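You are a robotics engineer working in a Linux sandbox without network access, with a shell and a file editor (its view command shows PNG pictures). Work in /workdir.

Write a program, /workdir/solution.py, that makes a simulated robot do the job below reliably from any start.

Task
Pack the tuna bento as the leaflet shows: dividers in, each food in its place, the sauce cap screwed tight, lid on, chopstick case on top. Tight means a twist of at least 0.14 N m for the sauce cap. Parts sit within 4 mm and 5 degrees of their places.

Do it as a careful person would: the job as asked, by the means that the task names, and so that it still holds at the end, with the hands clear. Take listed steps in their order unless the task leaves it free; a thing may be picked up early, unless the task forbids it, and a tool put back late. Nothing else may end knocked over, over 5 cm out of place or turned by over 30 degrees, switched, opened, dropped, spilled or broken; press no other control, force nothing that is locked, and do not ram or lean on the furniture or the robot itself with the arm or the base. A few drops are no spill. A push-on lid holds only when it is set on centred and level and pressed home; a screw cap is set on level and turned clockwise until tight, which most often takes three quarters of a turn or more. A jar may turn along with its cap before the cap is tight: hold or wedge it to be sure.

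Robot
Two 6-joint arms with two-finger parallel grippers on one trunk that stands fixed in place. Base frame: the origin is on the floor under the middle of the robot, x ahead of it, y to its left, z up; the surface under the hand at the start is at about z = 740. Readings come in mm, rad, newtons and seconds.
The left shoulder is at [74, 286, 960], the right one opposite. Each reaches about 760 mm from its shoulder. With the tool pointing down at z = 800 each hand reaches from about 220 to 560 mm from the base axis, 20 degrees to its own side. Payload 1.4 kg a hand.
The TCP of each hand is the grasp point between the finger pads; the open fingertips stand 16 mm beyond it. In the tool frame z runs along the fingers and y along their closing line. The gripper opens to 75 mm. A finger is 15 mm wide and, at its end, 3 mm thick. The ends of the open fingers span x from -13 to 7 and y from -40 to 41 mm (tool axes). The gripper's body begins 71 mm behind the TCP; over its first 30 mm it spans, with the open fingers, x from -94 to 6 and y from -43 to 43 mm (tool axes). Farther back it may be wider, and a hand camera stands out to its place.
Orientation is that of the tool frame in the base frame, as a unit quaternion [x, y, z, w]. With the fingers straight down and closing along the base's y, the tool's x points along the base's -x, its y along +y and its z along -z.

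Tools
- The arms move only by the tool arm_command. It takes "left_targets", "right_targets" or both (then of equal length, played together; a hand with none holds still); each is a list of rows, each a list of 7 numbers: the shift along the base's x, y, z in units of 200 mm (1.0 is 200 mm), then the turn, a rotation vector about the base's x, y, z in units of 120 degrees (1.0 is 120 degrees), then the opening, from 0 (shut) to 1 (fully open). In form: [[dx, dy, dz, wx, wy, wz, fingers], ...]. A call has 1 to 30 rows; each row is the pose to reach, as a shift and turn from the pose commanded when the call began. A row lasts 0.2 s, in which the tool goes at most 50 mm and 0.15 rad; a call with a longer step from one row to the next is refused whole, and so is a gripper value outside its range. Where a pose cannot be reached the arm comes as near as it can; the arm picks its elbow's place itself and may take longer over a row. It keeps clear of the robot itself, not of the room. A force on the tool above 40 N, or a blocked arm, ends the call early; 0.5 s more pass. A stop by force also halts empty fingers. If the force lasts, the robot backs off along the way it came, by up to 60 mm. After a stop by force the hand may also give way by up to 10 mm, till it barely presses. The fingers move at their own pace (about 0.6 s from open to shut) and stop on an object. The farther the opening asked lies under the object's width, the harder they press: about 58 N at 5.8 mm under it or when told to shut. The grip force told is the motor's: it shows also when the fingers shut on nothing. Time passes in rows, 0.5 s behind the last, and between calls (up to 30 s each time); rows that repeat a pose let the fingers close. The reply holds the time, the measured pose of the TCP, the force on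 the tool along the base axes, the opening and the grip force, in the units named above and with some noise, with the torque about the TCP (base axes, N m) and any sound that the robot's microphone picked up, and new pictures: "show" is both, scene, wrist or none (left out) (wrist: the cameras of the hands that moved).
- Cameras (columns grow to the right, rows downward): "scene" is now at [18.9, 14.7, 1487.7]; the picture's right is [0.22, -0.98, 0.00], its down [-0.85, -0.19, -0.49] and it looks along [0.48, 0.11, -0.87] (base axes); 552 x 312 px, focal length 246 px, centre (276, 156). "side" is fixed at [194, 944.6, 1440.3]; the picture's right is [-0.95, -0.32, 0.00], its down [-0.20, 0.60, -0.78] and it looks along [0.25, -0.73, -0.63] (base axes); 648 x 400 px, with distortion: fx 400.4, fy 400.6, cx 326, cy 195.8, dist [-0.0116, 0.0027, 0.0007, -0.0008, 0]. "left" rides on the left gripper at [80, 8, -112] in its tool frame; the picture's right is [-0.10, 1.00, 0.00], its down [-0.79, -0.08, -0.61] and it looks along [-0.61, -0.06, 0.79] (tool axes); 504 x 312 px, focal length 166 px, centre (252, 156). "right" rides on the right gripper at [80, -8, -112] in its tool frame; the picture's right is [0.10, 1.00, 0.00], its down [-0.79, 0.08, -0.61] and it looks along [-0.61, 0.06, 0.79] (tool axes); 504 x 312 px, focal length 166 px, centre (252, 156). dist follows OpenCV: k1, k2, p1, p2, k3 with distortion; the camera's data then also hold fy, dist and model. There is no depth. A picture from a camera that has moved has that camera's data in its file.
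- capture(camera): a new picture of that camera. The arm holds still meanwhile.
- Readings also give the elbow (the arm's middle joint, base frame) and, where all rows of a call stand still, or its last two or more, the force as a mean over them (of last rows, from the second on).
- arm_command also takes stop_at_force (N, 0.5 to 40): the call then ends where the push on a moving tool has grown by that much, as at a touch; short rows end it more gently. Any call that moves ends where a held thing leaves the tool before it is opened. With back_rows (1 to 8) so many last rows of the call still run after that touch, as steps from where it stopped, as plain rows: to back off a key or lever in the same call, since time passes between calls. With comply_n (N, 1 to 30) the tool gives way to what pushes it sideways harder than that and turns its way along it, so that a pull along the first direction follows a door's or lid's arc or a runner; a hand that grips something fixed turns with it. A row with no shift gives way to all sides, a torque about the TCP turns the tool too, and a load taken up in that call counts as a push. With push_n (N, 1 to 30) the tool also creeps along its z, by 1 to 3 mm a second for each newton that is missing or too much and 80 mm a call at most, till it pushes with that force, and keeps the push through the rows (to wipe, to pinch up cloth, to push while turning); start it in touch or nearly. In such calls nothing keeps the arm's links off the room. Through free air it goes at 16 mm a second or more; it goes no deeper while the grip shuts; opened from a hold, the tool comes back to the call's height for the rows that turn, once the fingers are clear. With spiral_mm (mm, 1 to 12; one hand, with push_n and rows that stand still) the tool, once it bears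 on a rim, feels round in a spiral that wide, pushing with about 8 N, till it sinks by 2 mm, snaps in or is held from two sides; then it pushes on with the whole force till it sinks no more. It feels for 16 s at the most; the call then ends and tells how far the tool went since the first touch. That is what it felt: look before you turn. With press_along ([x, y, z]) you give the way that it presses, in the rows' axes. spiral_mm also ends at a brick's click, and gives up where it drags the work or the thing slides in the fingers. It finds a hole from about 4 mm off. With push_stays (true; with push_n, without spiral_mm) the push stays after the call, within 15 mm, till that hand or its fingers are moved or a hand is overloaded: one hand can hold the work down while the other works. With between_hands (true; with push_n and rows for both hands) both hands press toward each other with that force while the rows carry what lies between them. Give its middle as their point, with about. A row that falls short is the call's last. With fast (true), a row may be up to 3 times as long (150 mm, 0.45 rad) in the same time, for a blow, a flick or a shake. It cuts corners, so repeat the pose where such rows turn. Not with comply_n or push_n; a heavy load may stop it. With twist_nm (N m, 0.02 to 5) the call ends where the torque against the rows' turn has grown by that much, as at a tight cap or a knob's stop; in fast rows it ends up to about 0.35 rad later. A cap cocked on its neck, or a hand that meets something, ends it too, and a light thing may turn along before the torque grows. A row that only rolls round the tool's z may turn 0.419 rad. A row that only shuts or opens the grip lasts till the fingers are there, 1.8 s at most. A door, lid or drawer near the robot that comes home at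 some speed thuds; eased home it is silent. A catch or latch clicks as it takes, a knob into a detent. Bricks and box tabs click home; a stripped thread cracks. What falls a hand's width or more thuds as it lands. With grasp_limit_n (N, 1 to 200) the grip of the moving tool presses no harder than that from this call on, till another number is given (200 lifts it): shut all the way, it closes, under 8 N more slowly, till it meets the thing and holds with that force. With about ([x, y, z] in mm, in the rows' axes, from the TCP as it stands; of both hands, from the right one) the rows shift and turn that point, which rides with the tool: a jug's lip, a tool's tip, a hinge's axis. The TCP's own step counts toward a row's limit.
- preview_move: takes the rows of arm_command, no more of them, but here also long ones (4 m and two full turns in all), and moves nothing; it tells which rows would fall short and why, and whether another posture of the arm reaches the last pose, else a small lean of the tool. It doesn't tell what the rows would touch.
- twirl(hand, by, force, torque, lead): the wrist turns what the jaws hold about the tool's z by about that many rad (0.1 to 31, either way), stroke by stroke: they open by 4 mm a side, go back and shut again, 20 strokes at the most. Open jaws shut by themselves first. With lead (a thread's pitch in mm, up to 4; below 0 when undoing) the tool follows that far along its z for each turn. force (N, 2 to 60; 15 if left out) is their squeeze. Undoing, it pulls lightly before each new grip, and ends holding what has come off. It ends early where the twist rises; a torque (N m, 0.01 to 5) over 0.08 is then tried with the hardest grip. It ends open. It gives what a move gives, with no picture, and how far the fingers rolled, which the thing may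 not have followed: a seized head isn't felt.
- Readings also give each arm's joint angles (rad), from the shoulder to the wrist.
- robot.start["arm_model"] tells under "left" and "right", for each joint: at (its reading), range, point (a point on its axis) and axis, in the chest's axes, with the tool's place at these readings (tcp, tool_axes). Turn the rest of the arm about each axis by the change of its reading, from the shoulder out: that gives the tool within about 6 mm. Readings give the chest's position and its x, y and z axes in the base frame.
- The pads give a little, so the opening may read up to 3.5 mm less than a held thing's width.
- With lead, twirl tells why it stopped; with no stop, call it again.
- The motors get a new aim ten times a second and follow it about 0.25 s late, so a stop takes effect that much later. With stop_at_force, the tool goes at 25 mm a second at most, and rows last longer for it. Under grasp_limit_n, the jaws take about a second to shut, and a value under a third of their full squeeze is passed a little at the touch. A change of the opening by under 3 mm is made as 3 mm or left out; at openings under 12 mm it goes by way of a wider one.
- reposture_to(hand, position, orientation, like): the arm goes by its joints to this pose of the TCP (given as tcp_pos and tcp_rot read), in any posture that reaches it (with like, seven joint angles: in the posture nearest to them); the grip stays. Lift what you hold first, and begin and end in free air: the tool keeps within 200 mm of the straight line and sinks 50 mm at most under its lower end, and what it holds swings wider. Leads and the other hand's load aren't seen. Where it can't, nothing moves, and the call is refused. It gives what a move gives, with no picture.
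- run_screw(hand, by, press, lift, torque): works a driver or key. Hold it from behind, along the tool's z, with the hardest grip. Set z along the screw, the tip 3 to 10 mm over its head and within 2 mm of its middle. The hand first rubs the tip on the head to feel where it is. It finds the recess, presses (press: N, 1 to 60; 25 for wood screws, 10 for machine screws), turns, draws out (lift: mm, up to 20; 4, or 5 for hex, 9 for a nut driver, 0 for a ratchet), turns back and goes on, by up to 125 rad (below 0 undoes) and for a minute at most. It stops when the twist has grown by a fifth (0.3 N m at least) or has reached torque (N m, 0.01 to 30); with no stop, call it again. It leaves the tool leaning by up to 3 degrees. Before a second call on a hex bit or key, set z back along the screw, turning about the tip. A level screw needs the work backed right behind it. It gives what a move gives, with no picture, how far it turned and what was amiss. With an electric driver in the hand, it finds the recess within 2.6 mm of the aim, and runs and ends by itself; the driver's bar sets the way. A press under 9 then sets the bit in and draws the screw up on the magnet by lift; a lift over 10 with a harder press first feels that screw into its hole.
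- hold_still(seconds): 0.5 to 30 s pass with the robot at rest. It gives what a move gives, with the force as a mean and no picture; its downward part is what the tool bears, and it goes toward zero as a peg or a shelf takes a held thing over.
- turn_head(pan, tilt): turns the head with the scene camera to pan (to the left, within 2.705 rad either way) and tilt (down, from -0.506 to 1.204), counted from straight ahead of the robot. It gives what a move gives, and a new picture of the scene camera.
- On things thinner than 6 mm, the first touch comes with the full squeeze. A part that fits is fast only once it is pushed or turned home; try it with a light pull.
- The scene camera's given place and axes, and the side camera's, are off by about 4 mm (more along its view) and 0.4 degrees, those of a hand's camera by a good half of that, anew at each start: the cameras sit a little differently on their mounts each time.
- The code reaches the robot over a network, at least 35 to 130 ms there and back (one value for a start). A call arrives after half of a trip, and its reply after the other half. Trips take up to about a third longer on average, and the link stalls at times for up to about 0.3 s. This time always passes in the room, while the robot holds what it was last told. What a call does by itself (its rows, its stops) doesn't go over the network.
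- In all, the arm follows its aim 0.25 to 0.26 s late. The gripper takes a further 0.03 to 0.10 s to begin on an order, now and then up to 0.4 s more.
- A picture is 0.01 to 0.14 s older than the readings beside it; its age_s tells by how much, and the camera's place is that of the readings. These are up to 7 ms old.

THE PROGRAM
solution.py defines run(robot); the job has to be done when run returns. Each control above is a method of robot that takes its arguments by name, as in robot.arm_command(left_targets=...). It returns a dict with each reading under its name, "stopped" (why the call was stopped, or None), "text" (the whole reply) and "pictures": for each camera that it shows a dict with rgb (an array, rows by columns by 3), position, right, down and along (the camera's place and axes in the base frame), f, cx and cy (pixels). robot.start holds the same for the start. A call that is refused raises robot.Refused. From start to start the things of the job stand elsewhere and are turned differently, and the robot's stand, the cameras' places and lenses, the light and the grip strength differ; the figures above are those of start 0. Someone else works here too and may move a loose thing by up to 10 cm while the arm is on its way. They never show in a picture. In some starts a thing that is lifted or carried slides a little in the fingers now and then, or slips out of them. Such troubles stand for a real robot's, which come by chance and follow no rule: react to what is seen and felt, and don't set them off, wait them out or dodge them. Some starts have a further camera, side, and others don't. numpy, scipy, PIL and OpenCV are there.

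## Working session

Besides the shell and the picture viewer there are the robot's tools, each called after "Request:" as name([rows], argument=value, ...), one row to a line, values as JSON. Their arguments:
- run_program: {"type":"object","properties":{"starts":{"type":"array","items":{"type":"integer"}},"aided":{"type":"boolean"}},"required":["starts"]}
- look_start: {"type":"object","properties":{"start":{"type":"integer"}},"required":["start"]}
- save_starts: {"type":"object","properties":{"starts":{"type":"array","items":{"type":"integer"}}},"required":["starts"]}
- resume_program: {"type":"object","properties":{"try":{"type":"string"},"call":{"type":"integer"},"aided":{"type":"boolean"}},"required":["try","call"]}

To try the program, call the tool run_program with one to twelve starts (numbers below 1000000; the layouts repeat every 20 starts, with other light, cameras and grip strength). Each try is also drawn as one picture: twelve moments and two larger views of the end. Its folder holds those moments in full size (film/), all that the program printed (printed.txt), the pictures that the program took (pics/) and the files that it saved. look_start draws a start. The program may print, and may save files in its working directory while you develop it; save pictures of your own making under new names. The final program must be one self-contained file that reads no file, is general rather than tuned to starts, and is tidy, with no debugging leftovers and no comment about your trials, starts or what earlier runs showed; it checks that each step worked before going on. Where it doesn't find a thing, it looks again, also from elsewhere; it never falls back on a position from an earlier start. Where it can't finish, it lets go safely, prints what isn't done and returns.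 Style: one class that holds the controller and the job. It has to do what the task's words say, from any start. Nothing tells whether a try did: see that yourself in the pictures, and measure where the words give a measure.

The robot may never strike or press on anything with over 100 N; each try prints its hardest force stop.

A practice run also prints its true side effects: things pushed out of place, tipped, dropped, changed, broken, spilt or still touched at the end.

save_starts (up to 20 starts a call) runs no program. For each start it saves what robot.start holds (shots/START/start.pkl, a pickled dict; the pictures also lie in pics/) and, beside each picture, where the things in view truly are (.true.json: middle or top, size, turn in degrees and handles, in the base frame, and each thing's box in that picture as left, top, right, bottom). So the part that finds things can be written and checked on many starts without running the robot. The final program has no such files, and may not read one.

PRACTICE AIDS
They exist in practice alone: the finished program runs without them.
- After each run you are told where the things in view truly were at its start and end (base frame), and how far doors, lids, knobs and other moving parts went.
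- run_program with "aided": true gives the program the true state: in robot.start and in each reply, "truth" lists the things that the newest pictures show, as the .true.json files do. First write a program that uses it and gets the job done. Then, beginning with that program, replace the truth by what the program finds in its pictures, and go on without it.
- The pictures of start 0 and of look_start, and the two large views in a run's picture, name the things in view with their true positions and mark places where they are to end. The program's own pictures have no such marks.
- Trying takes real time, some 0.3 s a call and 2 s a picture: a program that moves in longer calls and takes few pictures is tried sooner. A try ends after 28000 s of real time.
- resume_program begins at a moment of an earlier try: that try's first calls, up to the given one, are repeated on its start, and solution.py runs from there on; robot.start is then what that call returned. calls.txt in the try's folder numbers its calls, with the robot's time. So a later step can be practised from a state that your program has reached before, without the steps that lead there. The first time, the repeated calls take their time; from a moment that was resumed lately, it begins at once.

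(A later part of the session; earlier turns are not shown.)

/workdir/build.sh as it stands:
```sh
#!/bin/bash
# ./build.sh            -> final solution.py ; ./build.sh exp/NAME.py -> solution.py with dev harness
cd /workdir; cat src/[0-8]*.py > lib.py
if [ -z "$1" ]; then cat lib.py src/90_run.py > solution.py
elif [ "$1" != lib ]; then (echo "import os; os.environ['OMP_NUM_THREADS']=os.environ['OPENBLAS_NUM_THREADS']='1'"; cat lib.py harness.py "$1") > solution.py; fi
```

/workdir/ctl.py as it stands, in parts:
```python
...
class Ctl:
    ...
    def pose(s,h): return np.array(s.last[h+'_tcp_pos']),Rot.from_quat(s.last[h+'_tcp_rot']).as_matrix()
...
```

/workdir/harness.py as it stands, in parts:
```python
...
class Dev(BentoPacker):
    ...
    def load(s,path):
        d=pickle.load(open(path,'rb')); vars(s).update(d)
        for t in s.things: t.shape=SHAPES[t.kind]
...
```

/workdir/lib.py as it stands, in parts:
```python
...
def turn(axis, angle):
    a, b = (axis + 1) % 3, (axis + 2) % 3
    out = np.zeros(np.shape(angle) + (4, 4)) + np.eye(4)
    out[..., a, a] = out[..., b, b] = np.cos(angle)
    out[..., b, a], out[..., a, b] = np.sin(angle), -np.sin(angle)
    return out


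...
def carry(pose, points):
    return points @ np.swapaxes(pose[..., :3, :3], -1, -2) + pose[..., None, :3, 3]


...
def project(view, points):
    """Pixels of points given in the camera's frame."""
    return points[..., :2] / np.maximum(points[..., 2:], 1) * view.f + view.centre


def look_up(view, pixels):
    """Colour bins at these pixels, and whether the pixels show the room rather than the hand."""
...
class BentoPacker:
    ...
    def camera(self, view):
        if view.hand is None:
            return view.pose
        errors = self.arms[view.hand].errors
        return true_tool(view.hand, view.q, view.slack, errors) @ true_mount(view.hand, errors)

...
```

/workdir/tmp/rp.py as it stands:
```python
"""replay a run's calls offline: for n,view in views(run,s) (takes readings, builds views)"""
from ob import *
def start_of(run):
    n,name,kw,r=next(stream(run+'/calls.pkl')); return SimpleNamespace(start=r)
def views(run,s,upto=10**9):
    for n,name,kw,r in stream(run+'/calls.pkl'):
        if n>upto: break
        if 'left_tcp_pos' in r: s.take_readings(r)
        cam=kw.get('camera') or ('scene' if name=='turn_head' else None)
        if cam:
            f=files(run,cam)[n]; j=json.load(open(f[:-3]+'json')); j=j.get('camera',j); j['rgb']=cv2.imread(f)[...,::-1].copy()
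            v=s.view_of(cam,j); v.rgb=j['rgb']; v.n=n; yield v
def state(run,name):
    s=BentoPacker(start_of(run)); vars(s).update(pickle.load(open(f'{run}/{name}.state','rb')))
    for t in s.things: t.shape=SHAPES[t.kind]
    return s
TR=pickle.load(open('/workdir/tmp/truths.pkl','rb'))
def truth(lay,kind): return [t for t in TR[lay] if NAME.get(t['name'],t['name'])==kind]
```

View /workdir/start0/pics/000_scene.png

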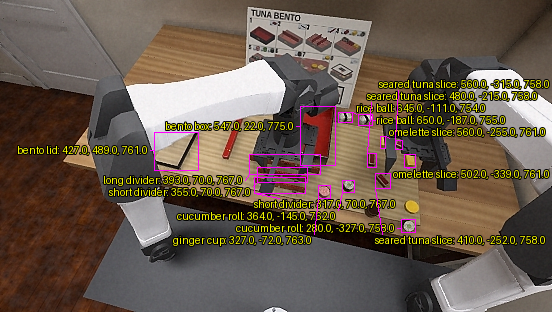

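```bash
cd /workdir; cat exp/e2.py; echo -------; cat exp/e6.py; python - <<'E'
import pickle,numpy as np
T=pickle.load(open('tmp/truths.pkl','rb'))
ab={'bento box':'B','bento lid':'L','long divider':'D','short divider':'d','seared tuna slice':'t','omelette slice':'o','rice ball':'r','cucumber roll':'c','ginger cup':'g','bean cup':'b'}
for n in range(20):
    print(n,' '.join(f"{ab[t['name']]}{t['centre'][0]:.0f},{t['centre'][1]:.0f}"+(f"@{t['yaw']:.0f}" if t['name'] in('bento box','bento lid','long divider') else '')+(f"^{t['tilt']:.0f}" if t['tilt'] else '')+('_' if t['centre'][2]<757 and t['tilt']<1 else '') for t in T[n] if t['name']!='short divider'))
print(pickle.load(open('tmp/potcap.pkl','rb')))
E
```

```text
def grips(s,h,th,z):
    G=np.array([turn(2,a)@shift(z=z)@FLIP for a in np.arange(0,6.28,.3)])
    P=shift(*th.pose[:3,3])
    c=s.awkwardness(h,P@G)+(8-s.clearance(P@G,hand_points(56),[th],False)).clip(0)+abs(inverse(h,P@G)[:,5])*.1
    return inv(th.pose)@P@G[c.argmin()]
TOL=(1.2,1.2,1.5,.02,.02,.03)
def experiment(s):
    s.from_truth(); s.quiet=True; h='right'; s.park('left'); s.calibrate(h); 
    PC=pickle.load(open('/workdir/tmp/potcap.pkl','rb')); lay=s.layout()
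    s.say('layout',lay)
    for k,th in(('pot',s.pot),('cap',s.cap)):
        P=shift(*PC[lay][k]); s.assume(th,P,s.spread(th,P,6,2,.003,0))
    for th in(s.pot,s.cap):
        g=grips(s,h,th,0); s.travel(h,s.joints_for(h,th.pose@g@shift(z=-80)),75); s.say(th.kind,s.observe(s.picture(h),th),th.pose[:3,3])
        for d in((0,0,-40),(-30,0,-40),(70,0,-45)):
            s.travel(h,s.joints_for(h,th.pose@g@shift(*d)),75); s.say(th.kind,s.observe(s.picture(h),th),th.pose[:3,3])
        T=th.pose@g@turn(1,-.6)@shift(z=-45)
        if np.isfinite(s.awkwardness(h,T)): s.travel(h,s.joints_for(h,T),75); s.say('oblique',s.observe(s.picture(h),th),th.pose[:3,3])
    for z in(3,27):
        g=grips(s,h,s.pot,z); s.travel(h,s.joints_for(h,s.pot.pose@g@shift(z=-45)),56); s.slide(h,s.pot.pose@g); n=s.robot.n; s.aim(h,lambda:s.pot.pose@g,[s.pot],TOL)
        s.say('pot width at',z,s.fingers(h,0,10),s.robot.last[h+'_grip_force'],s.robot.n-n); s.picture(h); s.fingers(h,56); s.slide(h,s.pot.pose@g@shift(z=-45))
    g=grips(s,h,s.cap,12.5); s.travel(h,s.joints_for(h,s.cap.pose@g@shift(z=-45)),56); s.slide(h,s.cap.pose@g); s.aim(h,lambda:s.cap.pose@g,[s.cap],TOL)
    s.say('cap',s.grasp(h,s.cap,SimpleNamespace(pose=g,width=40,force=30,wobble=(.01,.02,0))),s.arms[h].width); s.picture(h)
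    s.slide(h,shift(z=60)@s.tool(h)); s.say(s.observe(s.picture(h),s.cap),s.cap.pose[:3,3]); s.save('cap')
-------
def frame(p,z,x):
    z=unit(np.array(z,float)); x=unit(x-z*(z@x)); T=shift(*p); T[:3,:3]=np.c_[x,np.cross(z,x),z]; return T
def experiment(s):
    s.set_room(shift(420,100,767)); s.park('right'); s.park('left')
    def test(name,A,B):
        s.say(name,inverse('left',A),inverse('right',B),inverse('right',B@shift(z=-130)))
        if min(joint_margin(inverse('left',A)),joint_margin(inverse('right',B)),joint_margin(inverse('right',B@shift(z=-130))))<0: return
        s.park('right'); s.travel('left',inverse('left',A),39); s.travel('right',inverse('right',B@shift(z=-130)),60)
        if MOCK: return
        T0=forward('right',s.arms['right'].command); P=B@shift(z=np.arange(-120,41,10))
        r=s.robot.preview_move(right_targets=np.c_[(P-T0)[:,:3,3]/200,untwist(P@inv(T0))[:,3:]/(120*DEG),np.full(len(P),.8)].tolist()); print(r['text'][:420]); s.picture('right')
        s.follow('right',inverse('right',B@shift(z=np.array([-150,-170.]))))
    A=forward('left',np.array([-0.35,0.52,1.7,0.15,-0.55,0.]))
    for az in(-1.7,-.9,-2.5):
        A2=A@turn(2,-1.7-az); test('az %.1f'%az,A2,A@turn(2,-1.7)@shift(z=33)@turn(1,-np.pi/2)@shift(z=-8))
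0 b575,-388^20 B547,22@-180^1 L427,489@-2 c280,-327^30 c364,-145 g327,-72 D393,70@-90 o502,-339 o560,-255 r645,-111_ r650,-187^90 t410,-252 t480,-215 t560,-315
1 b322,-199 B482,255@80 L364,567@-178 c329,-116 c460,-284^24 g280,-23 D343,170@-90 o396,-182 o510,-155 r589,-168_ r608,-26_ t306,-287^16 t430,-115 t456,-175
2 b275,-375 B511,63@166^2 L440,440@128 c288,-438^21 c419,-438^20 g352,-336 D343,20@-90 o506,-267 o540,-323 r502,-103 r586,-246_ t252,-195 t388,-266 t415,-386
3 b360,77 B562,217@-90 L524,598@168 c338,-105 c447,-34 g390,-193 D435,218@-90 o560,-200 o615,-102 r636,-213 r689,-12^90 t399,-112 t504,-127 t519,-68
4 b258,-167 B470,20@-90 L344,408@9 c224,-105^22 c271,-264 g340,-152 D343,20@-90 o410,-382 o541,-374 r589,-266^18 r601,-179_ t292,-363 t430,-265 t514,-289
5 b487,-108 B636,55@-81^3 L483,439@9 c367,-297 c645,-381^29 g437,-385^23 D443,70@-90 o610,-315 o637,-243 r610,-161 r687,-306^20 t373,-55 t530,-215 t531,-306
6 b358,-192 B565,139@-91 L603,518@32 c309,-259^90 c488,-116 g400,-262 D438,140@-91 o496,-279 o603,-273 r677,-285^17 r694,53_ t501,-53 t546,-171 t614,-195
7 b596,-231^22 B541,205@71 L442,655@-97 c294,-26 c328,-101 g373,-214 D386,221@-89 o440,-184 o490,-179 r538,-6 r644,12^90 t401,-62 t469,-58 t478,-122
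8 b532,-59 B614,114@-171^2 L503,538@150 c356,-77 c380,-11 g321,9^18 D443,120@-90 o579,-286 o610,-205 r701,-94_ r704,-297_ t444,-332^20 t526,-294 t550,-157
9 b657,-435^24 B594,48@93 L535,408@70 c363,-148 c367,-351 g364,-214 D443,20@-90 o610,-365 o610,-305 r558,-446^90 r703,-304_ t439,-235 t531,-348 t595,-262
10 b443,-258 B625,52@-91 L534,442@82 c383,-68^32 c480,-173 g392,-255 D498,53@-91 o560,-352 o625,-345 r643,-121 r738,-346_ t553,-285 t579,-129 t653,-281
11 b484,-95 B568,113@92^2 L480,498@-75 c338,-261 c345,-126 g424,-218 D393,120@-90 o557,-168 o560,-265 r560,-75 r657,-124^90 t333,-64 t480,-165 t503,-233
12 b452,-302 B570,120@-90 L555,468@12 c325,71^23 c450,-139 g520,-86 D443,120@-90 o597,-209 o653,-246 r685,-145^18 r686,-312_ t356,-44 t500,-194 t507,-300
13 b287,-280 B506,69@-13^2 L418,441@-178 c357,-343 c440,-143 g427,-433^26 D343,20@-90 o486,-332 o517,-395 r596,-368^90 r602,-179_ t369,-142 t430,-325 t430,-265
14 b342,-296 B500,11@174^1 L437,419@-103 c256,-367 c344,-139 g311,-424^25 D338,29@-91 o501,-357 o520,-284 r559,-200 r573,-395^20 t397,-218 t414,-318 t425,-392
15 b368,-38 B570,170@-90 L532,579@-32 c370,-213 c649,-283^26 g495,-288^21 D443,170@-90 o593,-149 o646,-177 r648,-96 r710,12_ t452,-145 t530,-115 t555,-233
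16 b225,-215^23 B520,48@-112 L396,412@-96 c258,-274 c442,-201 g346,-155 D343,20@-90 o480,-277 o510,-365 r562,-166 r589,-358^15 t228,-378^90 t405,-375 t421,-321
17 b470,-160 B566,81@-90 L506,452@178 c337,-143 c369,-334 g540,-358 D439,81@-90 o551,-248 o628,-291 r689,-221^15 r700,-76_ t342,-36 t532,-301 t621,-227
18 b389,-222 B520,170@-90 L409,579@156 c272,-12^19 c339,-28 g484,-82 D393,170@-90 o546,-183 o553,-252 r573,2 r655,-200_ t306,-221 t480,-175 t481,-244
19 b400,-305 B530,31@-103 L517,400@-47 c327,-154 c446,-152 g400,-370 D393,20@-90 o534,-299 o560,-365 r512,-448^90 r627,-202^27 t444,-260 t450,-347 t480,-205
{0: {'cap': array([ 335., -344.,  755.]), 'pot': array([437., -56., 766.])}, 2: {'cap': array([ 265., -304.,  755.]), 'pot': array([ 225., -108.,  766.])}, 3: {'cap': array([ 435., -116.,  755.]), 'pot': array([335., -30., 766.])}, 5: {'cap': array([ 321., -156.,  755.]), 'pot': array([ 315., -220.,  766.])}, 6: {'cap': array([388.,  10., 755.]), 'pot': array([378., -62., 766.])}, 7: {'cap': array([322.,  57., 755.]), 'pot': array([ 290., -177.,  766.])}, 9: {'cap': array([ 335., -278.,  755.]), 'pot': array([637., -82., 766.])}, 11: {'cap': array([ 531., -250.,  755.]), 'pot': array([ 415., -320.,  766.])}, 13: {'cap': array([259., -96., 755.]), 'pot': array([ 253., -174.,  766.])}, 16: {'cap': array([ 219., -132.,  755.]), 'pot': array([ 347., -214.,  766.])}, 18: {'cap': array([339.,  18., 755.]), 'pot': array([ 325., -300.,  766.])}, 19: {'cap': array([ 277., -280.,  755.]), 'pot': array([581., -82., 766.])}}
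```

```bash
cd /workdir; cat exp/e1.py; echo ------; cat exp/e4.py; echo -----; cat exp/e5.py; cat tmp/ob.py tmp/off.py | head -70
```

```text
def move_box(s):
    h='left'; box=s.box
    G=np.array([turn(2,a)@shift(0,-85.8,20)@turn(2,f)@turn(0,0)@FLIP@shift(2) for a in(0,np.pi) for f in(0,np.pi)])
    goals=np.array([shift(x,y,777.5)@turn(2,yaw_of(box.pose)+a) for x in(460,470) for y in(100,140,170,200) for a in(.6,-.6)])
    pts=corner_points(box.shape); goals=goals[s.clearance(goals,np.c_[pts,0*pts[:,0]],[box],False)>8]
    c=s.awkwardness(h,box.pose@G)[:,None]+s.awkwardness(h,goals[None]@G[:,None]); i,j=np.unravel_index(c.argmin(),c.shape); s.say('grip',i,goals[j][:3,3],c.min())
    grip=SimpleNamespace(pose=G[i],width=4.2,force=200,wobble=(.03,.03,.01))
    s.travel(h,s.joints_for(h,box.pose@grip.pose@shift(z=-45)),30)
    s.aim(h,lambda:box.pose@grip.pose@shift(z=-45),[box]); s.slide(h,box.pose@grip.pose); s.aim(h,lambda:box.pose@grip.pose,[box])
    s.say('grasp',s.grasp(h,box,grip),s.arms[h].width,s.force()); 
    if box.hand:
        s.observe(s.picture(h),box); z0=s.tool(h)[2,3]
        s.slide(h,shift(z=60)@s.tool(h)); s.say('lifted',s.tool(h)[2,3]-z0,s.force()); s.observe(s.picture(h),box); s.say('box tilt',tilt_of(s.where(box))/DEG)
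        s.slide(h,shift(z=60)@goals[j]@inv(box.pose)); s.observe(s.picture(h),box)
        s.slide(h,goals[j]@inv(box.pose)); s.observe(s.picture(h),box); s.say('down',s.where(box)[:3,3],s.force())
        s.release(h,30)
    s.slide(h,shift(z=60)@s.tool(h)); s.observe(s.picture(h),box); s.say('box',box.pose[:3,3],yaw_of(box.pose)/DEG)
def divider(s,th,seat,offsets):
    h='left'; box=s.box
    G=np.array([shift(x,0,13)@turn(2,f)@FLIP@shift(2) for x,f in offsets]); seats=np.array([seat,seat@turn(2,np.pi)])
    c=s.awkwardness(h,th.pose@G)[:,None]+s.awkwardness(h,box.pose@seats[None]@G[:,None]); i,j=np.unravel_index(c.argmin(),c.shape); s.say('grip',i,j,c.min()); seat=seats[j]
    grip=SimpleNamespace(pose=G[i],width=5,force=200,wobble=(.02,.02,.01))
    s.travel(h,s.joints_for(h,th.pose@grip.pose@shift(z=-35)),30)
    s.aim(h,lambda:th.pose@grip.pose@shift(z=-35),[th]); s.slide(h,th.pose@grip.pose); s.aim(h,lambda:th.pose@grip.pose,[th])
    s.say('grasp',s.grasp(h,th,grip),s.arms[h].width); s.observe(s.picture(h),th)
    s.slide(h,shift(z=55)@s.tool(h)); s.observe(s.picture(h),th); s.say('in hand',untwist(th.pose@grip.pose)*U)
    at=lambda z:box.pose@shift(z=z)@seat@inv(th.pose)
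    s.travel(h,s.joints_for(h,at(62))); s.aim(h,lambda:at(56),[box],.5); s.slide(h,at(44),20); s.aim(h,lambda:at(44),[box],.5)
    for z in(38,32,26,20,14,8,2,-4,-10):
        s.slide(h,at(z),15); s.observe(s.picture(h),box); s.say(z,untwist(inv(box.pose@seat)@s.where(th))*U,s.force())
    s.slide(h,at(0),15); s.release(h,16); s.slide(h,shift(z=60)@s.tool(h)); s.observe(s.picture(h),box); s.say(s.truth(th.kind),s.truth('box'))
def experiment(s):
    s.from_truth(); h='left'; s.park('right'); s.calibrate(h); s.say('cal',s.arms[h].errors[:6]/DEG); s.quiet=True
    if s.box.pose[1,3]<200: return move_box(s)
    divider(s,s.of('long divider')[0],shift(z=-4.5),[(0,0),(0,np.pi)])
    divider(s,s.of('short divider')[0],shift(40.2,0,-4.5)@turn(2,np.pi/2),[(20,0),(-20,np.pi)])
------
TOL=(.7,.7,2.5,.012,.012,.1)
def experiment(s):
    s.load('/workdir/runs/018_start26/on.state'); h='right'; s.take_readings(s.robot.start); s.quiet=False; pot,cap=s.pot,s.cap; arm=s.arms[h]
    a=yaw_of(s.tool(h)@FLIP)
    at=lambda z,b=0:shift(*pot.pose[:3,3])@shift(z=14.5+4.8+z)@turn(2,a-b)@FLIP@shift(*-cap.pose[:3,3])
    def stroke(z,**k):
        for b in np.arange(.5,3.3,.5):
            r=s.follow(h,s.joints_for(h,at(z,np.linspace(b-.5,b,5)[1:])),**k); s.say(round(b,1),untwist(inv(at(0,b))@s.tool(h))*U,s.force(h),np.round(s.robot.last[h+'_torque'],2).tolist(),round(arm.command[5]-arm.q[5],3) if r else s.robot.last['text'][-300:])
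            if not r: break
        return b
    def back(b):
        s.slide(h,at(-3,b),30); s.fingers(h,50); s.slide(h,at(15,b),30); s.follow(h,s.joints_for(h,at(15,np.linspace(b,0,22)[1:]))); s.slide(h,at(-3),30); s.settle(h,at(-3),TOL); s.say('width',s.fingers(h,0,58))
    for k in range(3):
        s.slide(h,at(-45),40); s.say('pressed',s.force(h)); b=stroke(-45); back(b)
    s.slide(h,at(30),30); s.picture(h); s.say('free'); stroke(30)
-----
TOL=(.7,.7,2.5,.012,.012,.1)
def experiment(s):
    s.load('/workdir/runs/018_start26/on.state'); h='right'; pot,cap=s.pot,s.cap; arm=s.arms[h]; a=yaw_of(s.tool(h)@FLIP); arm.command=None; s.take_readings(s.robot.start); arm.opening=0
    at=lambda z,b=0:shift(*pot.pose[:3,3])@shift(z=14.5+4.8+z)@turn(2,a-b)@FLIP@shift(*-cap.pose[:3,3])
    now=lambda:wrap(a-yaw_of(s.tool(h)@FLIP)-1.5)+1.5
    def stroke(z,step,nm):
        s.slide(h,at(10,now()),80); s.follow(h,s.joints_for(h,at(10,np.linspace(now(),0,3)[1:]))); s.slide(h,at(z),80); f=s.force(h)[2]
        if step<.15: s.follow(h,s.joints_for(h,at(z,np.arange(step,1.3,step))),twist_nm=nm)
        else:
            ax=forward(h,arm.command)[:3,2]; s.take_readings(s.robot.arm_command(right_targets=[[0,0,0,*(ax*b/(120*DEG)),0] for b in np.arange(step,1.7,step)],twist_nm=nm)); arm.command=None
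        s.say(z,step,nm,'press',f,'got to',round(now(),2),s.force(h),s.robot.last[h+'_torque'][2])
    stroke(10,.4,.02)
    for step,nm in((.12,.02),(.12,.06),(.12,.1),(.4,.06),(.4,.1),(.4,.14),(.4,.2)): stroke(-58,step,nm)
from off import *
import json
def stream(path):
    f=open(path,'rb')
    while True:
        try: yield pickle.load(f)
        except Exception: return
def rundir(r): return sorted(glob.glob(f'runs/{r}*'))[0]
def pic(run,n,cam):
    j=json.load(open(f'{run}/pics/{n:03d}_{cam}.json')); j=j.get('camera',j); j['rgb']=cv2.imread(f'{run}/pics/{n:03d}_{cam}.png')[...,::-1].copy(); return j
import functools
@functools.cache
def files(run,cam):
    F=sorted([f for f in glob.glob(f'{run}/pics/*_{cam}.png') if '/000_' not in f],key=lambda f:int(f.split('/')[-1].split('_')[0]))
    N=[n for n,name,kw,r in stream(run+'/calls.pkl') if kw.get('camera')==cam or (name=='turn_head' and cam=='scene')]
    return dict(zip(N[::-1],F[::-1]) if len(F)>len(N) else zip(N,F))
def oview(run,o):
    rgb=cv2.imread(files(run,o['hand'])[o['n']])[...,::-1].copy()
    v=make_view(dict(rgb=rgb,position=[0,0,0],right=[1,0,0],down=[0,1,0],along=[0,0,1],f=166.2,cx=252,cy=156)); develop(v,rgb,np.ones(3) if o['gains'] is None else o['gains']); v.hand=o['hand']; v.rgb=rgb; mask_hand(v,o['width']); return v
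def show(run,o,k=2,crop=None,Ms=('M0','M1')):
    v=oview(run,o); im=up(v.rgb,k); sh=SHAPES[o['kind']]
    for M,c in zip(Ms,((0,0,255),(0,255,255))): draw(im,v,sh,o[M] if isinstance(M,str) else M,k,c)
    if crop:
        u,w=np.clip(project(v,o['M1'][:3,3]),crop,[504-crop,312-crop]).astype(int); im=im[(w-crop)*k:(w+crop)*k,(u-crop)*k:(u+crop)*k].copy()
    cv2.putText(im,f"{run[-6:]} {o['n']} {'ok' if o['ok'] else 'FAIL'}",(3,14),0,.5,(255,255,0),1); return im
import os; os.environ['OMP_NUM_THREADS']=os.environ['OPENBLAS_NUM_THREADS']='1'
import sys,pickle,glob,time; sys.path.insert(0,'/workdir')
from lib import *; import lib
from mont import grid as mgrid,up
np.set_printoptions(precision=2,suppress=True,linewidth=190)
NAME={'bento box':'box','seared tuna slice':'tuna','omelette slice':'omelette','cucumber roll':'roll','bento lid':'lid'}
def tpose(t): return shift(*t['centre'])@turn(2,t['yaw']*DEG)
def load(run):
    L=pickle.load(open(run+'/log.pkl','rb')); s=BentoPacker(SimpleNamespace(start=L[0]['r'])); tr={}
    for t in L[0]['r']['truth']: tr.setdefault(NAME.get(t['name'],t['name']),[]).append(t)
    return L,s,tr
def replay(L,s):
    for e in L[1:]:
        if 'left_tcp_pos' in e['r']: s.take_readings(e['r'])
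        for c,p in (e['r'].get('pictures') or {}).items():
            v=s.view_of(c,p); v.rgb=p['rgb']; yield e['tag'],v
def draw(im,v,shape,M,k=1,col=(0,255,255)):
    pts,px,n,_,_=edge_points(v,shape,M,(np.zeros((0,4,4)),np.zeros((0,3))))
    for p in px: cv2.circle(im,tuple(((p+.5)*k-.5).round().astype(int)),0 if k<4 else 1,col,-1)

if os.path.exists('/workdir/tmp/a.png'): os.remove('/workdir/tmp/a.png')
```

```bash
cd /workdir; rm -rf src_ctx5; cp -r src src_ctx5; cat > tmp/f1.py <<'E'
from rp import *
ims=[]
for run in ['runs/024_start10','runs/024_start12','runs/024_start15','runs/024_start11','runs/024_start18']:
    s=state(run,'survey'); s0=BentoPacker(start_of(run)); s0.board=s.board; best=[]
    for v in views(run,s0):
        if not v.hand: continue
        cam=s.camera(v); 
        for side in(1,-1):
            W=s.box.pose@turn(2,np.pi*(side>0)); eye=(inv(W)@cam)[:3,3]
            x,z=np.meshgrid(np.arange(-125,125,.5),np.arange(32,-32,-.5)); P=np.stack([x,0*x-88,z],-1).reshape(-1,3)
            px=project(v,carry(inv(cam)@W,P)); fr=look_up(v,px)[1].reshape(x.shape)[:,150:350].mean()
            d=eye-[0,-88,0]; q=-d[1]/norm(d)**2*fr**3
            if q>0: best.append((q,cv2.remap(v.rgb,*px.reshape(*x.shape,2).astype(np.float32).transpose(2,0,1),cv2.INTER_CUBIC),eye))
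    best.sort(key=lambda b:-b[0]); print(run,truth(int(run[-2:]),'box')[0]['yaw'],[b[2].round() for b in best[:2]]); ims+=[b[1] for b in best[:2]]
cv2.imwrite('tmp/a.png',np.vstack([np.hstack(ims[k:k+2]) for k in range(0,len(ims),2)])[...,::-1])
E
./build.sh lib; python tmp/f1.py; cat exp/e3.py
```

```text
runs/024_start10 -91.0 [array([ -93., -279.,  157.]), array([ -26., -391.,  191.])]
runs/024_start12 -90.0 [array([ 122., -258.,  116.]), array([  90., -266.,  141.])]
runs/024_start15 -90.0 [array([  71., -296.,  191.]), array([  72., -294.,  216.])]
runs/024_start11 92.0 [array([  38., -279.,  198.]), array([ -10., -414.,  200.])]
runs/024_start18 -90.0 [array([ -45., -350.,  179.]), array([  38., -381.,  182.])]
TOL=(.7,.7,2.5,.012,.012,.1)
def experiment(s):
    s.load('/workdir/runs/017_start26/cap.state'); h='right'; s.take_readings(s.robot.start); s.quiet=False; pot,cap=s.pot,s.cap; arm=s.arms[h]
    P=shift(369,-63.6,764.5); s.assume(pot,P,s.spread(pot,P,4,.7,.003,0)); s.loosen(cap,1,1.5)
    s.observe(s.picture(h),cap)
    A=np.arange(0,6.28,.1); T=shift(*pot.pose[:3,3])@turn(2,A)@shift(z=40)@FLIP; ok=np.isfinite(s.awkwardness(h,T)); q5=inverse(h,T)[:,5]; a=A[np.where(ok,q5,-9).argmax()]; 
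    d=untwist(inv(forward(h,arm.q))@forward(h,arm.q+[0,0,0,0,0,.1])); s.say('j5 +0.1 gives',d)
    a=A[np.where(ok,q5*np.sign(d[5]),9).argmin()]
    at=lambda z,b=0:shift(*pot.pose[:3,3])@shift(z=14.5+4.8+z)@turn(2,a-b)@FLIP@shift(*-cap.pose[:3,3])
    s.travel(h,s.joints_for(h,at(45))); s.aim(h,lambda:at(45),[pot,cap],np.array(TOL)*2); s.slide(h,at(18),30); s.aim(h,lambda:at(18),[pot,cap],TOL)
    s.fingers(h,0,58)
    for z in(10,4,0,-4,-8,-12,-16,-20):
        s.slide(h,at(z),15); s.say(z,untwist(inv(at(0))@s.tool(h))*U,s.force(h))
    s.picture(h); s.save('on')
    for b in np.arange(.3,3.4,.3):
        s.follow(h,s.joints_for(h,at(-20,np.array([b-.15,b])))); s.say(round(b,1),untwist(inv(at(0,b))@s.tool(h))*U,s.force(h),np.round(s.robot.last[h+'_torque'],2).tolist())
    s.picture(h); s.slide(h,at(-5,b),15); s.fingers(h,52); s.slide(h,at(40,b),30); s.picture(h)
```

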